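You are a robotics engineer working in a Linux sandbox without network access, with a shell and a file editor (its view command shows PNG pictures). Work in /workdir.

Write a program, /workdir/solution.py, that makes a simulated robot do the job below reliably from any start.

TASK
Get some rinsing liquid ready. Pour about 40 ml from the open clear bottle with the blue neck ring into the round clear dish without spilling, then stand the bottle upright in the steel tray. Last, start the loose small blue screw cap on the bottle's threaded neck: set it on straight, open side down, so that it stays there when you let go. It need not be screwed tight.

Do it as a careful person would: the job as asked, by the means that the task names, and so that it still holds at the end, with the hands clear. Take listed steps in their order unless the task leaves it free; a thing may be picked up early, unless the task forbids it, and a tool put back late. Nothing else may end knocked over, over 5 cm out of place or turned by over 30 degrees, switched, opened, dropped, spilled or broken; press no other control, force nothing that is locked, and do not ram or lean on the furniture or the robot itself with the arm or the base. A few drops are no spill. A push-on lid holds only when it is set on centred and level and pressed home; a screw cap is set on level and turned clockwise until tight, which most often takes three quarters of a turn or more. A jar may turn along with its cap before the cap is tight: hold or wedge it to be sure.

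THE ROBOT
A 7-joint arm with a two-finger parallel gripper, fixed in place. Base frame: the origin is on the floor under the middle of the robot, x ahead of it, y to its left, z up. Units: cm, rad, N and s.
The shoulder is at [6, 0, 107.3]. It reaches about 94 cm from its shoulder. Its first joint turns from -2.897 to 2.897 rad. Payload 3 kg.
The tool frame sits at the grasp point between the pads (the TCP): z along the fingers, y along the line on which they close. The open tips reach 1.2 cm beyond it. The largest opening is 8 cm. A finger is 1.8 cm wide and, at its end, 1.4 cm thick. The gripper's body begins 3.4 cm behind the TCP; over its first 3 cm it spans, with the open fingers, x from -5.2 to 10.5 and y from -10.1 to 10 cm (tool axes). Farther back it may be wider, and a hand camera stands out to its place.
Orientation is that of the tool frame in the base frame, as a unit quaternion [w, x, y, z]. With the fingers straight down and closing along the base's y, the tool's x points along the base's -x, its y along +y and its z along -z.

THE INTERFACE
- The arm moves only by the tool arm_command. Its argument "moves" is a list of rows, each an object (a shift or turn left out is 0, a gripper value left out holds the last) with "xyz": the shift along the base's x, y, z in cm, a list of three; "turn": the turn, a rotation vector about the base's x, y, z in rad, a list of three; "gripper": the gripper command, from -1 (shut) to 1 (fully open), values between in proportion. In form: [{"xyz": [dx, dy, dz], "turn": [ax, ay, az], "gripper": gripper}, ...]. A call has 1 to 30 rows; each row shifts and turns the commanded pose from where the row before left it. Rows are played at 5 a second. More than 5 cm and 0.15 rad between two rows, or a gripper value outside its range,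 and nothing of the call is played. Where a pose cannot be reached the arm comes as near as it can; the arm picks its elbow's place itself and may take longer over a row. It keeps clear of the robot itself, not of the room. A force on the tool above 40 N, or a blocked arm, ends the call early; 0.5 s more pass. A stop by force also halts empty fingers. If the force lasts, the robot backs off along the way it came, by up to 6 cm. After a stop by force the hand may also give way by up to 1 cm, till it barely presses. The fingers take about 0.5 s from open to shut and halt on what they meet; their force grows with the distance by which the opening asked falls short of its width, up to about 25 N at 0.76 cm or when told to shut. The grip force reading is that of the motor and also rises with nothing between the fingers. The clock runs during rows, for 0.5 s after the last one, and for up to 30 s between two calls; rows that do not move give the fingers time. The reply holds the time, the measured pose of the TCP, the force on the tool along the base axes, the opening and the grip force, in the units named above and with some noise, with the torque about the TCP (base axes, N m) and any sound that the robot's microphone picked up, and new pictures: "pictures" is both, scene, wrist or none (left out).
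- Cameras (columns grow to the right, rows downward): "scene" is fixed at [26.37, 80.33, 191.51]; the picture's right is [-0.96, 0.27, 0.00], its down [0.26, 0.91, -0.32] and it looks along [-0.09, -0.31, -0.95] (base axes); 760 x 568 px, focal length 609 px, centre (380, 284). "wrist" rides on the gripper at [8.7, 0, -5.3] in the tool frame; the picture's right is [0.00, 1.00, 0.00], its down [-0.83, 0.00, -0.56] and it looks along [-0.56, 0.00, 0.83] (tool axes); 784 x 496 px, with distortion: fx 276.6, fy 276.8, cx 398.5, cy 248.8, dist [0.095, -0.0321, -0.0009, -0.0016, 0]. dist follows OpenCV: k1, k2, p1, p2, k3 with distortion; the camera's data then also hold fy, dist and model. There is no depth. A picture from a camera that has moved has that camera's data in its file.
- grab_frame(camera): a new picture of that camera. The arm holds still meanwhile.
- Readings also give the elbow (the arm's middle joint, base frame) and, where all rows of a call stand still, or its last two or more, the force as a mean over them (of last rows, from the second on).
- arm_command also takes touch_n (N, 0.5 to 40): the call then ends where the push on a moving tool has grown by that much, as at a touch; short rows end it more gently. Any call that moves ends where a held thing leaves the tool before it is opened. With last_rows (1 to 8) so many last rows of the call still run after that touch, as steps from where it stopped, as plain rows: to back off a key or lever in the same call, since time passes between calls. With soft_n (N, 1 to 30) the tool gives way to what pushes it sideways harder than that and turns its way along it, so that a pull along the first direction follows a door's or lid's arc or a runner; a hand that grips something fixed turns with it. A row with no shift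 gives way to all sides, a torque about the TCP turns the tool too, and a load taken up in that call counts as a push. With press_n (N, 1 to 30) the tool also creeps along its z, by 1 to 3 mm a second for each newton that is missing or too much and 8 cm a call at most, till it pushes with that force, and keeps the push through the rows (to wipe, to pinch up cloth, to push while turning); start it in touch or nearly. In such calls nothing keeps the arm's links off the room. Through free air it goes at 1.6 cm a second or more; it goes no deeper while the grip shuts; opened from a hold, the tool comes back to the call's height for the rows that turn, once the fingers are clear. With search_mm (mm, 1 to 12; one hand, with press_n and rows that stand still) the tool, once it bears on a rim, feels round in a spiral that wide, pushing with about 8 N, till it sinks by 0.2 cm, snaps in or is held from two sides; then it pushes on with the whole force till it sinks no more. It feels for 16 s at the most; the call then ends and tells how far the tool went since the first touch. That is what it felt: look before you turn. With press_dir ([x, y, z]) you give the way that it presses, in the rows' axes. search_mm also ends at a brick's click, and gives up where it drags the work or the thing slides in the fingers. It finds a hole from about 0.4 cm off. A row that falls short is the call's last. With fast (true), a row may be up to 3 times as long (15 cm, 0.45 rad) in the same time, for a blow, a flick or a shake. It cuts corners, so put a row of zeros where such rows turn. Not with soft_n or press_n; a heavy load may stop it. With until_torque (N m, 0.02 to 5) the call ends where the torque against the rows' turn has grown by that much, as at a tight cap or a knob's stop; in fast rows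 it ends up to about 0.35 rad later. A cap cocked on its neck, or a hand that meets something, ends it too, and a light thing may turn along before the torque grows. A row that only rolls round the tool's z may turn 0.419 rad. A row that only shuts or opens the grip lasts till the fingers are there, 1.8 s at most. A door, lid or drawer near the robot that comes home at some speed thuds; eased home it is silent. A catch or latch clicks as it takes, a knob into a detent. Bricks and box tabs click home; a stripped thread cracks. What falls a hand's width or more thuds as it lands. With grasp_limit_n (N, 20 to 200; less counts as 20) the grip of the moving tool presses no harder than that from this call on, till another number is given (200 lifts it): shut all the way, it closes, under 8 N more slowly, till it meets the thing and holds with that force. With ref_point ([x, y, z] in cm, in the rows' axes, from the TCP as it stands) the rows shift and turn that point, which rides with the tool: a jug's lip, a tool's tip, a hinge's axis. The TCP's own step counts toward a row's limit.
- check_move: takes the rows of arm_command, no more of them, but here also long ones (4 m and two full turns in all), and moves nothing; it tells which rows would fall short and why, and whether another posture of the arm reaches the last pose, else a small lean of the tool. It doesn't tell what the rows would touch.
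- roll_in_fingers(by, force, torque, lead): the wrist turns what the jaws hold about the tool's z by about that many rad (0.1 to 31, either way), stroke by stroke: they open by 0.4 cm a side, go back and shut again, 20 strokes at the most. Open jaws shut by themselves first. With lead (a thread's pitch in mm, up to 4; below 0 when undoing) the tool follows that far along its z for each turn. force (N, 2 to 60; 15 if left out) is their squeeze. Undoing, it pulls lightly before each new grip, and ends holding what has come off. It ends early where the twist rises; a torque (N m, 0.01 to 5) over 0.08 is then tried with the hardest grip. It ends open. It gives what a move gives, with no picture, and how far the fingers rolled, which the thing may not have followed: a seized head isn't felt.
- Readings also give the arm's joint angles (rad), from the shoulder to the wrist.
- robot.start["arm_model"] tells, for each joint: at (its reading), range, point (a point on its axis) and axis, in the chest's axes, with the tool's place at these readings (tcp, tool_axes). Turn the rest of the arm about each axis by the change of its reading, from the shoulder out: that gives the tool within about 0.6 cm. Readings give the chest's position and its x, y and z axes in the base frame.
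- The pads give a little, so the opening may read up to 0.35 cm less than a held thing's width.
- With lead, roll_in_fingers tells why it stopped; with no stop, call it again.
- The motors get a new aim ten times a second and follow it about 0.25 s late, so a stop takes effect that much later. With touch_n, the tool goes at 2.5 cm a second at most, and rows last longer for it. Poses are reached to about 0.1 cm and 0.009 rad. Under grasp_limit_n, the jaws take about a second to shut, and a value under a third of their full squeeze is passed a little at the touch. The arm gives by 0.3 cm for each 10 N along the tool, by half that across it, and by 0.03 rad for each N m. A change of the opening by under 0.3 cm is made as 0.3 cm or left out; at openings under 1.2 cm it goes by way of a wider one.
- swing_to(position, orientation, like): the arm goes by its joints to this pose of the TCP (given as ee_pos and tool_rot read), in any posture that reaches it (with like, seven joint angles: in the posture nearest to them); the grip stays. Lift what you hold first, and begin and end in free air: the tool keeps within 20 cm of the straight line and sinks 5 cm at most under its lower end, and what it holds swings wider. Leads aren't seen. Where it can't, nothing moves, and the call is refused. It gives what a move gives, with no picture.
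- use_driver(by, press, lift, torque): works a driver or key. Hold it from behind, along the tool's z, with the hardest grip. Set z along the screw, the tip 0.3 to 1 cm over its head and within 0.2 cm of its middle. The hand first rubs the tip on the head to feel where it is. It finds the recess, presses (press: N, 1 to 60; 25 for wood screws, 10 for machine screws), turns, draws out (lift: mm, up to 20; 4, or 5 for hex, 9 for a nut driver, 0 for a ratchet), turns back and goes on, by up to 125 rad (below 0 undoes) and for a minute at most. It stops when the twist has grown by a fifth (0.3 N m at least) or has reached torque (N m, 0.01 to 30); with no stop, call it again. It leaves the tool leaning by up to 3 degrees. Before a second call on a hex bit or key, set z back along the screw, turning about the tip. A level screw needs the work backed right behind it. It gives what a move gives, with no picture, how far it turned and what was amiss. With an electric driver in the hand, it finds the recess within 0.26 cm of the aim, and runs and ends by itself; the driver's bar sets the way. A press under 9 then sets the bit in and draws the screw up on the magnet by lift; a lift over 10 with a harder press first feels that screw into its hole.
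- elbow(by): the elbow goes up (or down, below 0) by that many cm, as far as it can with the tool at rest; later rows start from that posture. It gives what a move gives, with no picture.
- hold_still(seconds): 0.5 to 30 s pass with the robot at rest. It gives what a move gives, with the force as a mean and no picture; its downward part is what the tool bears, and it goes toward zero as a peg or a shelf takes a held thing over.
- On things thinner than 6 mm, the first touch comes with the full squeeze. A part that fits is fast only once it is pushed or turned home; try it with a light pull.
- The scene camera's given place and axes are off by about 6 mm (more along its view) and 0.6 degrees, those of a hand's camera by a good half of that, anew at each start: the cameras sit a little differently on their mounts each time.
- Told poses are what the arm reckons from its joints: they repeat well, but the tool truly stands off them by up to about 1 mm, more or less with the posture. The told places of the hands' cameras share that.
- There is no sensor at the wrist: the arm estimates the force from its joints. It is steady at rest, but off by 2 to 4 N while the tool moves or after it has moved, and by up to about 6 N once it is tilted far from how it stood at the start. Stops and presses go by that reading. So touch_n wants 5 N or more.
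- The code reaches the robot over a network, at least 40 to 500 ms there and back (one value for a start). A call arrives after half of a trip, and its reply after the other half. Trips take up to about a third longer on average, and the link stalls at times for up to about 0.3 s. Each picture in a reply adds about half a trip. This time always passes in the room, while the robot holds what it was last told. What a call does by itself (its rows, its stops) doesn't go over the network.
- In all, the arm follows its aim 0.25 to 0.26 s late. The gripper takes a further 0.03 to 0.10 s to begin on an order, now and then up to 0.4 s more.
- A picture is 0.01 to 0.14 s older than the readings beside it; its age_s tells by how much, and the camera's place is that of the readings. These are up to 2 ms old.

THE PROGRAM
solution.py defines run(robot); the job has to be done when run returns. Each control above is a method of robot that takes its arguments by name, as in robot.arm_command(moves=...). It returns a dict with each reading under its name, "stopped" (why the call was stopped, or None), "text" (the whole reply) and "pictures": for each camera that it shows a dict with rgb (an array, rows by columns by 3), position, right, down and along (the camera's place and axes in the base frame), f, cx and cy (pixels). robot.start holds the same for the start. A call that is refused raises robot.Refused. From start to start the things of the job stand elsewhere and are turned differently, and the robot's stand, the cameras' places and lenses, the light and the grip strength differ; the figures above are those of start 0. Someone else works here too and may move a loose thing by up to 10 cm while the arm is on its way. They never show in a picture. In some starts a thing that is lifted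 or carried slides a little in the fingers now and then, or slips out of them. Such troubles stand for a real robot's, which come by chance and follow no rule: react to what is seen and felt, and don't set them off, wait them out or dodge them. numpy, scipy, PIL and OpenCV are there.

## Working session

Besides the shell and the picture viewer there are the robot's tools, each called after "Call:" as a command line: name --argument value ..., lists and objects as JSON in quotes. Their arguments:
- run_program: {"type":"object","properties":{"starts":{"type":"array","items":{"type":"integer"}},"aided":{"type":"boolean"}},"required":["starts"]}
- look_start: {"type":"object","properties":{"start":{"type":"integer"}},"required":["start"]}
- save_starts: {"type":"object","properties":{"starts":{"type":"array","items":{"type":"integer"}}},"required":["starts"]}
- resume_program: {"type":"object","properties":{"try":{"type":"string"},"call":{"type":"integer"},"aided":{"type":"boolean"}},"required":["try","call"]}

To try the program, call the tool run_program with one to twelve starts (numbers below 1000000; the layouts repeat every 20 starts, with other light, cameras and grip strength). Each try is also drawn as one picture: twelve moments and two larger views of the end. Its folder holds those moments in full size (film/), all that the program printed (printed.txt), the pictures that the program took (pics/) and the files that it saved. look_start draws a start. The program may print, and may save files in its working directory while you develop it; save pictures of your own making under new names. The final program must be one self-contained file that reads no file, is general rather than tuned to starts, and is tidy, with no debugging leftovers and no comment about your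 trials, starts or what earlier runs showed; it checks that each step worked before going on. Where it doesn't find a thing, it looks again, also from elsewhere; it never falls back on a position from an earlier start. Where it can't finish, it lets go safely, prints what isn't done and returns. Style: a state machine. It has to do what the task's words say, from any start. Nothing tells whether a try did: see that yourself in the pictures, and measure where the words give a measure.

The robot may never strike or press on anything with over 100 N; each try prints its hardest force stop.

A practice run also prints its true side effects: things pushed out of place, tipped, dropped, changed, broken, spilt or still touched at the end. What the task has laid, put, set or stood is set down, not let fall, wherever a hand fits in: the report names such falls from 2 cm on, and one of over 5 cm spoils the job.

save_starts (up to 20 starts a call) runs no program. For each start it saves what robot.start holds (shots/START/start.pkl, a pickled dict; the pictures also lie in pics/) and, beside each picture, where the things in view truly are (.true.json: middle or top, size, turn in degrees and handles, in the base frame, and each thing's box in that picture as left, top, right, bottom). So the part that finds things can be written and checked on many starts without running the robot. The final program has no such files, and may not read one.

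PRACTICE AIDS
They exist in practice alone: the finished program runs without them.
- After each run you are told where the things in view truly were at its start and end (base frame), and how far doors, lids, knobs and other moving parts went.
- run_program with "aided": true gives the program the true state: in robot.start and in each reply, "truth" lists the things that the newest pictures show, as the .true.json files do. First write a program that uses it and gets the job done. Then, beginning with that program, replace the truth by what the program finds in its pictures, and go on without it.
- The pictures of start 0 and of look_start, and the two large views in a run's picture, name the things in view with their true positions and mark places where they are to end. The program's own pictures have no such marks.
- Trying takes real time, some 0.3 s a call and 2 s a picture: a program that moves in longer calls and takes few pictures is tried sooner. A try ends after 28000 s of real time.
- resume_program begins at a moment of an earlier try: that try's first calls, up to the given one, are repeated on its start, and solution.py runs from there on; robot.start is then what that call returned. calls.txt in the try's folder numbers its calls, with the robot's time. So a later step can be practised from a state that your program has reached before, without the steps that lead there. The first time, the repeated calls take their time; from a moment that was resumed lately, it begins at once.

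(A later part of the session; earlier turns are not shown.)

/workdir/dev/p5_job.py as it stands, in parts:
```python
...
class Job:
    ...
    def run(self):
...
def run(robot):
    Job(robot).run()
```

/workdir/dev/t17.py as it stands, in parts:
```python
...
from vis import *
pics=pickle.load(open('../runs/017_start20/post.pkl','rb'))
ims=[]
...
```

View /workdir/pics/v.png

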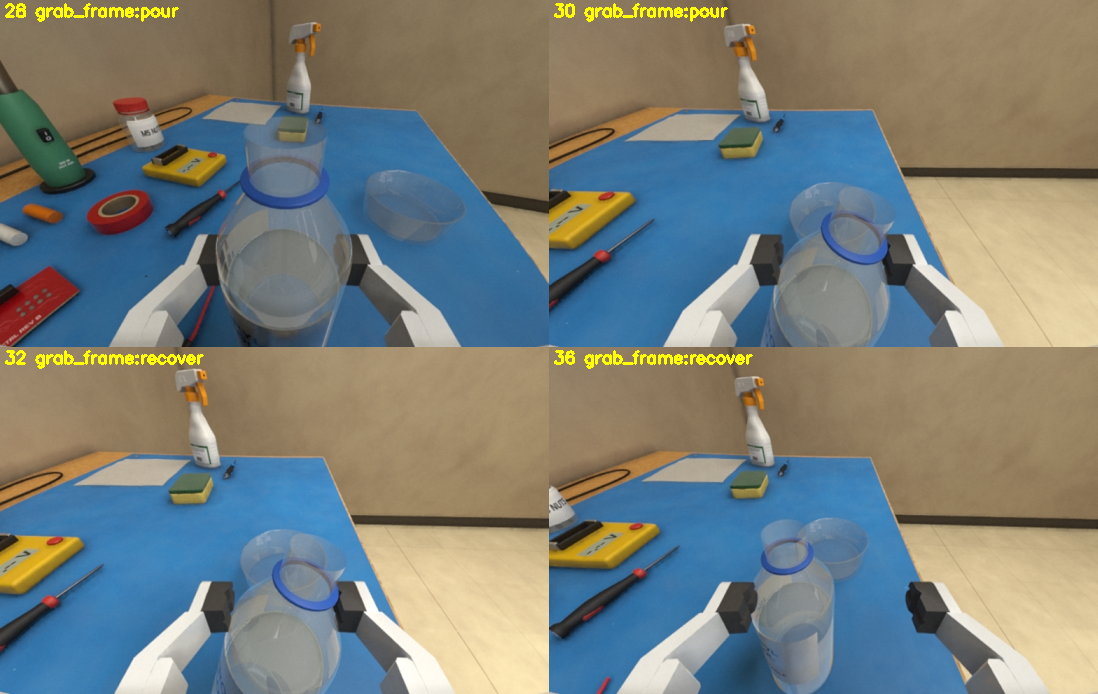

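```bash
cd /workdir/dev && cat > rd.py <<'EOF'
import pickle,sys
L=pickle.load(open(f'/workdir/runs/{sys.argv[1]}/log.pkl','rb'))
for i in eval(sys.argv[2]):
    l=L[i]
    tr=[(t['centre'],t.get('tilt')) for t in l.get('truth',[]) if t['name']==(sys.argv[3] if len(sys.argv)>3 else 'alcohol bottle') and 'centre' in t]
    if 'ee_pos' in l: print(i,l['tag'],l['time_s'],l['ee_pos'],l['ft_force'],l['wrist_torque'],l['gripper_width'],l['gripper_force'],l['stopped'],len(l.get('kw',{}).get('moves',[])),tr)
    else: print(i,l['tag'],tr)
EOF
python3 rd.py 019_start0 "list(range(27,37))+[154,155,156,157]"; grep -n -B3 -A6 "slid by [12]" ../runs/019_start{6,7,12,14}/full.txt | cut -c1-190 | sed 's/..\/runs\///'
```

```text
27 arm_command:pour 54.4 [26.37, 78.02, 96.81] [1.6, -2.2, -1.3] [0.15, -0.1, 0.07] 5.53 25.4 None 5 [([26.4, 78.0, 96.2], 0)]
28 grab_frame:pour [([26.4, 78.0, 96.2], 0)]
29 arm_command:pour 58.5 [33.03, 66.71, 97.29] [2.1, 3.5, 9.1] [0.44, 0.18, -0.25] 5.2 23.3 None 11 [([32.5, 67.3, 93.7], 18)]
30 grab_frame:pour [([32.5, 67.3, 93.7], 18)]
31 arm_command:recover 60.2 [33.04, 66.86, 97.28] [3.2, 0.2, 11.3] [0.02, 0.24, -0.27] 5.2 24.0 None 1 [([32.6, 67.4, 93.7], 17)]
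32 grab_frame:recover [([32.6, 67.4, 93.7], 17)]
33 arm_command:recover 62.4 [33.09, 66.82, 97.26] [1.7, -0.7, 3.1] [-0.03, 0.1, -0.32] 5.2 23.3 stopped in row 4: the force on the tool changed by as much as was asked; the commanded pose now lies on the row's line, as far along as the tool got 16 [([32.6, 67.3, 93.7], 17)]
34 arm_command:recover 64.1 [32.94, 66.9, 97.26] [1.4, 0.8, 2.4] [0.06, 0.18, -0.29] 7.99 0.0 None 3 [([32.0, 68.4, 93.6], 8)]
35 arm_command:recover 66.5 [28.5, 66.65, 98.2] [2.4, -0.3, 2.2] [0.2, 0.22, -0.22] 7.99 0.0 None 8 [([31.3, 69.4, 93.4], 0)]
36 grab_frame:recover [([31.3, 69.4, 93.4], 0)]
154 arm_command:stand_bottle 253.5 [-0.23, 66.6, 96.85] [2.7, 0.2, -0.2] [-0.13, -0.12, 0.15] 5.38 22.3 None 10 [([-0.2, 66.6, 96.2], 0)]
155 grab_frame:stand_bottle [([-0.2, 66.6, 96.3], 0)]
156 arm_command:stand_bottle 256.3 [-0.21, 66.63, 95.9] [1.7, -0.8, 2.0] [-0.12, -0.09, 0.33] 5.38 22.4 stopped in row 8: the force on the tool changed by as much as was asked; the commanded pose now lies on the row's line, as far along as the tool got 15 [([-0.2, 66.7, 95.3], 0)]
157 arm_command:stand_bottle 257.9 [-0.29, 66.61, 95.84] [1.6, -1.7, 2.8] [-0.24, -0.08, 0.35] 5.38 22.7 stopped in row 4: the force on the tool changed by as much as was asked; the commanded pose now lies on the row's line, as far along as the tool got 11 [([-0.3, 66.6, 95.2], 0)]
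019_start6/full.txt-80-  18.3 ml poured so far
019_start6/full.txt-81-104 s: pour
019_start6/full.txt-82-    bottle in hand [-10.625  -0.034   0.068] held [-8.03  -0.026 -0.013] across 1.684 all 2.612 5.37 19.1 105.9
019_start6/full.txt:83:  the bottle has slid by 2.61 cm
019_start6/full.txt-84-  trouble: the bottle has slid down in the fingers
019_start6/full.txt-85-106 s: recover
019_start6/full.txt-86-    lowered to [-0.035 -0.026 -0.033]
019_start6/full.txt-87-    level 6.30 clear 0.94
019_start6/full.txt-88-    STANDING poured 20.4
019_start6/full.txt-89-115 s: view_bottle
--
019_start6/full.txt-114-  18.7 ml poured so far
019_start6/full.txt-115-140 s: pour
019_start6/full.txt-116-    bottle in hand [-10.61    0.009   0.035] held [-8.035  0.006  0.069] across 1.738 all 2.562 5.37 19.5 142.7
019_start6/full.txt:117:  the bottle has slid by 2.56 cm
019_start6/full.txt-118-  trouble: the bottle has slid down in the fingers
019_start6/full.txt-119-143 s: recover
019_start6/full.txt-120-    lowered to [ 0.044  0.036 -0.016]
019_start6/full.txt-121-    level 6.32 clear 0.92
019_start6/full.txt-122-    STANDING poured 20.0
019_start6/full.txt-123-153 s: view_bottle
--
019_start7/full.txt-239-  28.0 ml poured so far
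019_start7/full.txt-240-281 s: pour
019_start7/full.txt-241-    bottle in hand [-10.517   0.002   0.159] held [-8.018 -0.018  0.034] across 1.600 all 2.503 5.44 35.2 283.3
019_start7/full.txt:242:  the bottle has slid by 2.50 cm
019_start7/full.txt-243-  trouble: the bottle has slid down in the fingers
019_start7/full.txt-244-283 s: recover
019_start7/full.txt-245-    lowered to [-0.01   0.02   0.034]
019_start7/full.txt-246-    level 5.92 clear 0.91
019_start7/full.txt-247-    STANDING poured 28.9
019_start7/full.txt-248-293 s: view_bottle
--
019_start12/full.txt-30-  0.0 ml poured so far
019_start12/full.txt-31-35 s: pour
019_start12/full.txt-32-    bottle in hand [-10.854   0.045   0.248] held [-8.043  0.009  0.014] across 1.655 all 2.836 5.37 23.1 38.2
019_start12/full.txt:33:  the bottle has slid by 2.84 cm
019_start12/full.txt-34-  trouble: the bottle has slid down in the fingers
019_start12/full.txt-35-38 s: recover
019_start12/full.txt-36-    lowered to [-0.051  0.016  0.024]
019_start12/full.txt-37-    level 7.28 clear 0.74
019_start12/full.txt-38-    STANDING poured 0.8
019_start12/full.txt-39-49 s: view_bottle
--
019_start14/full.txt-29-  0.0 ml poured so far
019_start14/full.txt-30-26 s: pour
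019_start14/full.txt-31-    bottle in hand [-9.463  0.023 -0.054] held [-8.083  0.017 -0.055] across 1.038 all 1.395 5.44 35.0 27.9
019_start14/full.txt:32:  the bottle has slid by 1.39 cm
019_start14/full.txt-33-    bottle in hand [-9.485  0.05   0.092] held [-9.477  0.004 -0.08 ] across 0.085 all 0.150 5.41 33.5 30.8
019_start14/full.txt-34-  the bottle has slid by 0.15 cm
019_start14/full.txt-35-    bottle in hand [-9.468  0.04   0.057] held [-9.499  0.032  0.066] across 0.015 all 0.040 5.41 33.4 34.3
019_start14/full.txt-36-    see dish [72.523  0.337 86.037] score 0.69 err [ 0.023 -0.063  0.037] 
019_start14/full.txt-37-    bottle in hand [-9.464  0.039  0.047] held [-9.499  0.032  0.066] across 0.017 all 0.051 5.41 33.7 37.5
019_start14/full.txt-38-    bottle in hand [-9.459  0.038  0.043] held [-9.499  0.032  0.066] across 0.017 all 0.057 5.41 33.2 38.9
```

```bash
cd /workdir/dev && cat > doses.py <<'EOF'
import pickle,sys,glob,numpy as np
from vis import *
def doses(run):
    L=pickle.load(open(run+'/log.pkl','rb')); out=[]
    st=None; cur=None; grip=0; last_level=None
    for i,l in enumerate(L):
        if 'state' in l:
            st=l['state']
            if st['tag']=='grasp_bottle' and st['carrying']: grip+=1
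        if st is None or st['held'] is None: continue
        if 'tool_rot' in l and st['carrying']=='bottle':
            w,x,y,z=l['tool_rot']; R=Rotation.from_quat([x,y,z,w]).as_matrix()
            tilt=np.degrees(np.arccos(min(1,(R@st['held'][1])[2,2])))
            if tilt>80:
                if cur is None: cur=dict(run=run.split('/')[-1],i=i,t0=l['time_s'],before=st['level'],grip=grip,first=tilt,ts=[])
                cur['tilt']=tilt; cur['ts'].append(l['time_s'])
            elif cur is not None and 't1' not in cur:
                cur['t1']=l['time_s']-0.2*len(l['kw']['moves'])-0.5
        if cur is not None and 't1' in cur and 'state' in l and st['level']!=cur['before']:
            cur['after']=st['level']; cur['regrip']=grip!=cur['grip']; out.append(cur); cur=None
    return out
if __name__=='__main__':
    D=[]
    for r in sorted(glob.glob('/workdir/runs/*')):
        if int(r.split('/')[-1][:3])>=int(sys.argv[1]):
            try: D+=doses(r)
            except FileNotFoundError: pass
    for d in D: print(d['run'],d['i'],'grip',d['grip'],'first %.2f tilt %.2f'%(d['first'],d['tilt']),'set %.1f T %.1f'%(d['ts'][1]-d['t0'],d['t1']-d['t0']),'%.2f -> %.2f'%(d['before'],d['after']),'regrip' if d['regrip'] else '')
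    pickle.dump(D,open('doses.pkl','wb'))
EOF
python3 doses.py 12
```

```text
012_start1 25 grip 1 first 83.23 tilt 84.49 set 0.8 T 7.6 7.30 -> 5.96 
012_start1 33 grip 1 first 84.24 tilt 85.75 set 0.8 T 7.6 5.96 -> 5.28 
012_start2 59 grip 2 first 83.07 tilt 84.92 set 0.8 T 7.6 7.28 -> 5.78 regrip
012_start2 99 grip 3 first 84.12 tilt 85.60 set 0.8 T 7.5 5.78 -> 5.64 regrip
012_start2 139 grip 4 first 85.19 tilt 86.11 set 0.9 T 7.6 5.64 -> 5.14 
012_start5 66 grip 2 first 83.44 tilt 84.38 set 0.9 T 7.9 7.32 -> 6.08 
012_start5 113 grip 3 first 84.72 tilt 85.73 set 1.0 T 8.0 6.08 -> 5.48 
019_start0 62 grip 2 first 82.02 tilt 83.41 set 1.1 T 8.2 7.30 -> 6.36 regrip
019_start0 108 grip 3 first 83.13 tilt 84.16 set 1.0 T 8.0 6.36 -> 6.28 
019_start0 122 grip 3 first 85.53 tilt 85.87 set 1.0 T 7.8 6.28 -> 5.56 
019_start0 136 grip 3 first 84.96 tilt 85.99 set 1.0 T 7.9 5.56 -> 5.46 
019_start10 26 grip 1 first 83.58 tilt 84.28 set 0.8 T 7.2 7.30 -> 6.14 
019_start10 42 grip 1 first 84.50 tilt 85.87 set 0.8 T 7.2 6.14 -> 5.42 
019_start11 24 grip 1 first 83.41 tilt 84.44 set 0.8 T 7.1 7.32 -> 5.96 
019_start11 40 grip 1 first 84.30 tilt 85.24 set 0.9 T 7.1 5.96 -> 5.52 
019_start12 52 grip 2 first 82.10 tilt 83.48 set 1.1 T 9.3 7.28 -> 6.52 regrip
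019_start12 102 grip 3 first 83.01 tilt 83.95 set 1.2 T 8.9 6.52 -> 6.40 
019_start12 116 grip 3 first 84.09 tilt 85.16 set 1.2 T 9.0 6.40 -> 5.88 
019_start12 130 grip 3 first 85.07 tilt 86.31 set 1.1 T 9.1 5.88 -> 5.16 regrip
019_start14 24 grip 1 first 82.25 tilt 83.48 set 0.7 T 6.3 7.28 -> 6.32 regrip
019_start14 72 grip 2 first 84.36 tilt 85.63 set 0.8 T 7.6 6.32 -> 5.38 
019_start16 26 grip 1 first 83.10 tilt 84.55 set 1.0 T 8.0 7.30 -> 6.14 
019_start16 44 grip 1 first 84.87 tilt 86.33 set 0.8 T 7.7 6.14 -> 5.56 
019_start16 62 grip 1 first 85.57 tilt 86.26 set 0.8 T 7.9 5.56 -> 5.40 regrip
019_start3 24 grip 1 first 83.50 tilt 84.43 set 0.9 T 6.9 7.28 -> 6.06 
019_start3 38 grip 1 first 84.47 tilt 85.85 set 0.9 T 8.7 6.06 -> 5.24 
019_start4 33 grip 1 first 83.54 tilt 84.14 set 0.8 T 7.6 7.36 -> 6.28 
019_start4 51 grip 1 first 84.83 tilt 85.86 set 0.8 T 7.6 6.28 -> 5.62 
019_start4 69 grip 1 first 84.82 tilt 86.07 set 0.7 T 6.3 5.62 -> 5.42 
019_start6 26 grip 1 first 82.40 tilt 83.48 set 0.9 T 8.1 7.26 -> 6.40 regrip
019_start6 129 grip 4 first 83.03 tilt 84.34 set 0.9 T 7.9 6.40 -> 6.04 
019_start6 145 grip 4 first 84.81 tilt 85.79 set 1.0 T 7.9 6.04 -> 5.46 
019_start7 26 grip 1 first 82.35 tilt 83.27 set 0.8 T 7.1 7.28 -> 6.44 regrip
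019_start7 78 grip 2 first 83.06 tilt 84.33 set 0.8 T 7.1 6.44 -> 6.28 
019_start7 94 grip 2 first 85.74 tilt 86.65 set 0.8 T 1.2 6.28 -> 6.02 regrip
019_start7 275 grip 7 first 85.16 tilt 87.00 set 0.8 T 7.0 6.02 -> 5.16 
019_start8 25 grip 1 first 83.36 tilt 84.49 set 1.1 T 9.2 7.28 -> 6.06 
019_start8 39 grip 1 first 84.59 tilt 86.10 set 1.1 T 9.2 6.06 -> 5.20 
019_start9 35 grip 1 first 83.48 tilt 84.16 set 0.9 T 8.4 7.30 -> 6.08 
019_start9 51 grip 1 first 84.39 tilt 85.43 set 0.9 T 8.3 6.08 -> 5.62 
019_start9 67 grip 1 first 84.74 tilt 85.79 set 0.9 T 8.3 5.62 -> 5.50 
```

```bash
cd /workdir/runs && grep -v "see \|side " 019_start7/full.txt | cut -c1-140 | sed -n 18,175p
```

```text
    bottle in hand [-8.22  -0.013 -0.111] held [-8.229 -0.006 -0.109] across 0.003 all 0.010 5.5 37.0 43.6
    bottle in hand [-8.224 -0.013 -0.107] held [-8.229 -0.006 -0.109] across 0.002 all 0.004 5.5 36.8 45.1
    bottle in hand [-8.217 -0.014 -0.114] held [-8.229 -0.006 -0.109] across 0.003 all 0.014 5.5 36.2 46.6
    bottle in hand [-8.222 -0.013 -0.11 ] held [-8.229 -0.006 -0.109] across 0.002 all 0.008 5.5 36.9 48.0
    bottle in hand [-8.223 -0.011 -0.101] held [-8.229 -0.006 -0.109] across 0.004 all 0.004 5.49 37.0 54.1
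    level 6.48 clear 0.83
54 s: regrip
    bottle in hand [-8.225 -0.01  -0.099] held [-8.229 -0.006 -0.109] across 0.003 all 0.004 5.49 36.6 55.4
    bottle in hand [-8.216 -0.011 -0.105] held [-8.229 -0.006 -0.109] across 0.007 all 0.010 5.49 37.3 57.8
    bottle in hand [-8.225 -0.01  -0.094] held [-8.229 -0.006 -0.109] across 0.006 all 0.009 5.49 36.3 60.3
    lowered to [-0.053  0.029 -0.017]
    level 6.44 clear 0.77
    STANDING poured 17.8
73 s: view_bottle
85 s: grasp_bottle
    level 6.46 clear 0.82
    level 6.46 clear 0.81
    level 6.44 clear 0.89
    bottle in hand [-8.049 -0.033  0.045] held [-8.015 -0.014  0.019] across 0.000 all 0.000 5.5 36.7 97.4
    level 6.42 clear 0.90
97 s: judge_amount
  17.8 ml poured so far
97 s: pour
    bottle in hand [-8.05  -0.034  0.046] held [-8.015 -0.014  0.019] across 0.001 all 0.002 5.5 36.8 99.5
    bottle in hand [-8.048 -0.034  0.043] held [-8.015 -0.014  0.019] across 0.001 all 0.002 5.5 37.6 101.9
    bottle in hand [-8.049 -0.03   0.043] held [-8.015 -0.014  0.019] across 0.003 all 0.004 5.5 37.0 104.4
    bottle in hand [-8.051 -0.033  0.036] held [-8.015 -0.014  0.019] across 0.006 all 0.009 5.5 37.5 108.1
    bottle in hand [-8.045 -0.033  0.028] held [-8.015 -0.014  0.019] across 0.006 all 0.017 5.5 37.2 111.6
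    bottle in hand [-8.049 -0.033  0.031] held [-8.015 -0.014  0.019] across 0.008 all 0.014 5.5 37.3 113.1
    bottle in hand [-8.049 -0.034  0.03 ] held [-8.015 -0.014  0.019] across 0.008 all 0.014 5.5 36.9 114.6
    bottle in hand [-8.05  -0.033  0.033] held [-8.015 -0.014  0.019] across 0.008 all 0.012 5.5 37.4 116.0
    bottle in hand [-8.049 -0.033  0.031] held [-8.015 -0.014  0.019] across 0.008 all 0.014 5.5 36.7 117.5
    bottle in hand [-8.046 -0.032  0.037] held [-8.015 -0.014  0.019] across 0.002 all 0.008 5.5 37.1 123.7
    level 6.28 clear 0.84
    DOSE tilt 84.33 from 6.44 got 6.28 bias 1.06
124 s: judge_amount
  21.2 ml poured so far
124 s: pour
    bottle in hand [-8.053 -0.029  0.037] held [-8.015 -0.014  0.019] across 0.009 all 0.010 5.5 37.7 127.6
    bottle in hand [-8.082 -0.022  0.033] held [-8.015 -0.014  0.019] across 0.036 all 0.037 5.46 35.8 131.3
  the bottle has slid by 0.04 cm
    bottle in hand [-8.075 -0.019  0.035] held [-8.049 -0.003  0.007] across 0.008 all 0.008 5.46 35.7 137.6
    level 6.26 clear 0.70
138 s: regrip
    bottle in hand [-8.075 -0.017  0.033] held [-8.049 -0.003  0.007] across 0.008 all 0.009 5.46 36.0 138.9
    bottle in hand [-8.079 -0.02   0.041] held [-8.049 -0.003  0.007] across 0.007 all 0.008 5.46 36.0 141.4
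    bottle in hand [-8.076 -0.022  0.04 ] held [-8.049 -0.003  0.007] across 0.009 all 0.009 5.46 35.8 143.9
    lowered to [0.021 0.026 0.076]
    level 5.98 clear 0.84
    STANDING poured 27.6
156 s: view_bottle
169 s: grasp_bottle
    level 5.96 clear 0.85
    level 6.02 clear 0.86
    level 5.98 clear 0.87
    bottle in hand [-7.955 -0.05  -0.053] held [-7.998  0.019 -0.072] across 0.000 all 0.000 5.4 33.1 181.2
    level 6.06 clear 0.77
181 s: judge_amount
  26.8 ml poured so far
181 s: pour
    bottle in hand [-7.967 -0.051 -0.041] held [-7.998  0.019 -0.072] across 0.003 all 0.017 5.4 33.5 183.2
    bottle in hand [-7.982 -0.013  0.006] held [-7.998  0.019 -0.072] across 0.040 all 0.075 5.37 31.9 185.7
  the bottle has slid by 0.08 cm
    bottle in hand [-7.981 -0.011  0.005] held [-8.025  0.056 -0.013] across 0.002 all 0.003 5.37 32.8 188.2
188 s: regrip
    bottle in hand [-7.972 -0.011 -0.007] held [-8.025  0.056 -0.013] across 0.002 all 0.017 5.37 32.5 189.4
    bottle in hand [-7.978 -0.01   0.   ] held [-8.025  0.056 -0.013] across 0.003 all 0.008 5.38 32.6 191.8
    bottle in hand [-7.977 -0.009  0.001] held [-8.025  0.056 -0.013] across 0.003 all 0.008 5.38 32.4 194.3
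    lowered to [-0.104 -0.103 -0.057]
    level 4.42 clear 0.88
    STANDING poured 60.7
207 s: view_bottle
220 s: grasp_bottle
    level 5.98 clear 0.87
    level 5.98 clear 0.88
    level 6.02 clear 0.81
    bottle in hand [-7.964 -0.01  -0.057] held [-7.953  0.058 -0.033] across 0.000 all 0.000 5.5 36.3 231.8
    level 5.98 clear 0.83
232 s: judge_amount
  27.6 ml poured so far
232 s: pour
    bottle in hand [-8.035 -0.003 -0.26 ] held [-7.953  0.058 -0.033] across 0.174 all 0.215 5.49 36.5 234.0
  the bottle has slid by 0.21 cm
    bottle in hand [-8.04  -0.007 -0.259] held [-8.024  0.065 -0.236] across 0.005 all 0.006 5.49 36.8 236.5
    bottle in hand [-8.044 -0.004 -0.257] held [-8.024  0.065 -0.236] across 0.006 all 0.010 5.49 36.8 239.1
239 s: regrip
    bottle in hand [-8.05  -0.004 -0.25 ] held [-8.024  0.065 -0.236] across 0.007 all 0.018 5.49 37.1 240.2
    bottle in hand [-8.05  -0.006 -0.25 ] held [-8.024  0.065 -0.236] across 0.007 all 0.018 5.49 36.6 242.6
    bottle in hand [-8.037 -0.002 -0.261] held [-8.024  0.065 -0.236] across 0.003 all 0.003 5.49 37.3 245.1
    lowered to [ 0.063 -0.07   0.019]
    level 5.82 clear 0.56
    STANDING poured 31.0
258 s: view_bottle
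270 s: grasp_bottle
    level 5.88 clear 0.62
    level 5.92 clear 0.74
    level 6.02 clear 0.85
    bottle in hand [-8.017  0.01   0.039] held [-8.018 -0.018  0.034] across 0.000 all 0.000 5.47 36.4 281.4
    level 5.96 clear 0.80
281 s: judge_amount
  28.0 ml poured so far
281 s: pour
    bottle in hand [-10.517   0.002   0.159] held [-8.018 -0.018  0.034] across 1.600 all 2.503 5.44 35.2 283.3
  the bottle has slid by 2.50 cm
  trouble: the bottle has slid down in the fingers
283 s: recover
    lowered to [-0.01   0.02   0.034]
    level 5.92 clear 0.91
    STANDING poured 28.9
293 s: view_bottle
305 s: grasp_bottle
    level 5.88 clear 0.60
    level 5.94 clear 0.76
    level 5.98 clear 0.84
    bottle in hand [-8.031  0.007  0.082] held [-8.022 -0.001  0.082] across 0.000 all 0.000 5.43 34.5 317.0
    level 5.98 clear 0.87
317 s: judge_amount
  27.6 ml poured so far
317 s: pour
    bottle in hand [-8.038  0.006  0.089] held [-8.022 -0.001  0.082] across 0.002 all 0.010 5.43 34.5 319.0
    bottle in hand [-8.05   0.002  0.1  ] held [-8.022 -0.001  0.082] across 0.008 all 0.027 5.43 34.7 321.5
    bottle in hand [-8.05   0.003  0.098] held [-8.022 -0.001  0.082] across 0.008 all 0.025 5.43 34.8 323.9
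    bottle in hand [-8.067 -0.003  0.072] held [-8.022 -0.001  0.082] across 0.037 all 0.039 5.42 34.0 327.6
  the bottle has slid by 0.04 cm
328 s: regrip
    bottle in hand [-8.058 -0.     0.067] held [-8.059 -0.011  0.072] across 0.005 all 0.011 5.42 33.9 332.2
    bottle in hand [-8.05  -0.002  0.061] held [-8.059 -0.011  0.072] across 0.008 all 0.020 5.42 33.6 334.7
    bottle in hand [-8.04   0.004  0.053] held [-8.059 -0.011  0.072] across 0.013 all 0.034 5.42 33.5 337.1
    lowered to [ 0.028  0.002 -0.006]
350 s: view_bottle
362 s: grasp_bottle
    level 6.02 clear 0.87
    level 6.00 clear 0.91
    level 6.02 clear 0.85
    bottle in hand [-8.034 -0.004  0.038] held [-8.028 -0.014  0.033] across 0.000 all 0.000 5.49 36.3 373.9
    level 6.02 clear 0.84
374 s: judge_amount
  26.8 ml poured so far
374 s: pour
    bottle in hand [-8.033 -0.006  0.035] held [-8.028 -0.014  0.033] across 0.002 all 0.003 5.49 36.5 375.9
    bottle in hand [-8.042 -0.008  0.045] held [-8.028 -0.014  0.033] across 0.005 all 0.011 5.49 36.6 378.3
    bottle in hand [-8.041 -0.007  0.04 ] held [-8.028 -0.014  0.033] across 0.005 all 0.008 5.49 36.4 380.8
    bottle in hand [-8.062 -0.002  0.072] held [-8.028 -0.014  0.033] across 0.006 all 0.044 5.44 34.7 384.5
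    bottle in hand [-8.064 -0.004  0.071] held [-8.028 -0.014  0.033] across 0.007 all 0.044 5.44 34.9 388.2
    bottle in hand [-8.066 -0.004  0.073] held [-8.028 -0.014  0.033] across 0.007 all 0.047 5.44 34.7 389.6
    bottle in hand [-8.059 -0.004  0.065] held [-8.028 -0.014  0.033] across 0.006 all 0.037 5.44 34.1 391.1
    bottle in hand [-8.072 -0.004  0.077] held [-8.028 -0.014  0.033] across 0.010 all 0.054 5.44 34.7 392.6
    bottle in hand [-8.057 -0.005  0.064] held [-8.028 -0.014  0.033] across 0.005 all 0.034 5.44 34.6 394.0
    bottle in hand [-8.058 -0.005  0.069] held [-8.028 -0.014  0.033] across 0.002 all 0.039 5.44 34.4 400.3
    level 5.16 clear 0.78
    DOSE tilt 87.00 from 6.02 got 5.16 bias 0.83
400 s: judge_amount
  45.0 ml poured so far
400 s: stand_bottle
    bottle in hand [-8.059 -0.002  0.073] held [-8.028 -0.014  0.033] across 0.003 all 0.043 5.44 34.6 401.4
    bottle in hand [-8.06  -0.001  0.074] held [-8.028 -0.014  0.033] across 0.004 all 0.045 5.44 34.7 404.1
    lowered to [0.036 0.016 0.074]
    level 5.06 clear 0.79
```

```bash
cd /workdir/dev; ls; wc -l p*.py devtail.py; cat build.sh; cat p1_head.py
```

```text
base.py
build.sh
devtail.py
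doses.pkl
doses.py
e1.py
e2.py
e3.py
e4.py
e5.py
held.pkl
kin.py
m13.npy
mos.py
o1.txt
o2.txt
off.py
p1_head.py
p2_vision.py
p3_measure.py
p4_arm.py
p5_job.py
p5_old.py
rd.py
replay.py
t1.py
t10.py
t11.py
t12.py
t13.py
t14.py
t15.py
t16.py
t17.py
t18.py
t19.py
t2.py
t3.py
t4.py
t5.py
t6.py
t7.py
t8.py
t9.py
vis.py
vis0.py
   68 p1_head.py
  228 p2_vision.py
   75 p3_measure.py
  219 p4_arm.py
  647 p5_job.py
  514 p5_old.py
   47 devtail.py
 1798 total
#!/bin/bash
cd /workdir/dev
cat p1_head.py p2_vision.py p3_measure.py p4_arm.py > vis.py
if [ "$1" = final ]; then cat vis.py p5_job.py | grep -v '#DEV$' > ../solution.py
else cat vis.py p5_job.py devtail.py $1 > ../solution.py; fi
python3 -c "import sys; sys.path.insert(0,'..'); import solution"; rm -rf ../__pycache__
"""Pour 40 ml from the bottle into the dish, stand the bottle in the tray, start its cap.

Units are cm, rad, N and s; places are in the robot's base frame unless said otherwise.
"""
from collections import Counter, namedtuple

import cv2
import numpy as np
from scipy import ndimage
from scipy.optimize import least_squares
from scipy.spatial.transform import Rotation

UP = np.array([0.0, 0.0, 1.0])
BENCH_Z = 86.0

# Shapes of the things; heights count from each thing's foot.
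BOTTLE_RADIUS, BOTTLE_HEIGHT = 2.75, 14.8
RING_HEIGHT, RING_RADIUS, RING_ROUNDING = 13.1, 1.395, 0.095
LIQUID_RADIUS = 2.6
CAP_RADIUS, CAP_HEIGHT = 1.475, 1.53
DISH_RADIUS, DISH_FOOT_RADIUS, DISH_HEIGHT = 4.95, 4.5, 4.0
TRAY_HALF, TRAY_HEIGHT, TRAY_FLOOR = np.array([6.5, 4.5]), 2.2, 0.37

Pose = namedtuple("Pose", "position axes")


def unit(v):
    return v / np.linalg.norm(v, axis=-1, keepdims=True)


def turn(vector):
    return Rotation.from_rotvec(vector).as_matrix()


def turn_between(start, end):
    return Rotation.from_matrix(end @ start.T).as_rotvec()


def shifted(pose, shift):
    return Pose(pose.position + shift, pose.axes)


def carried(frame, pose):
    """A pose that is given within frame, in the base frame."""
    return Pose(frame.position + frame.axes @ pose.position, frame.axes @ pose.axes)


def within(frame, pose):
    return Pose((pose.position - frame.position) @ frame.axes, frame.axes.T @ pose.axes)


def heading(angle):
    angle = np.asarray(angle, float)
    return np.stack([np.cos(angle), np.sin(angle), np.zeros_like(angle)], -1)


def bearing(v):
    return float(np.arctan2(v[1], v[0]))


def flat_distance(a, b):
    return float(np.hypot(a[0] - b[0], a[1] - b[1]))


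def ramp(x, zero, one):
    return np.clip((x - zero) / (one - zero), 0.0, 1.0)
```

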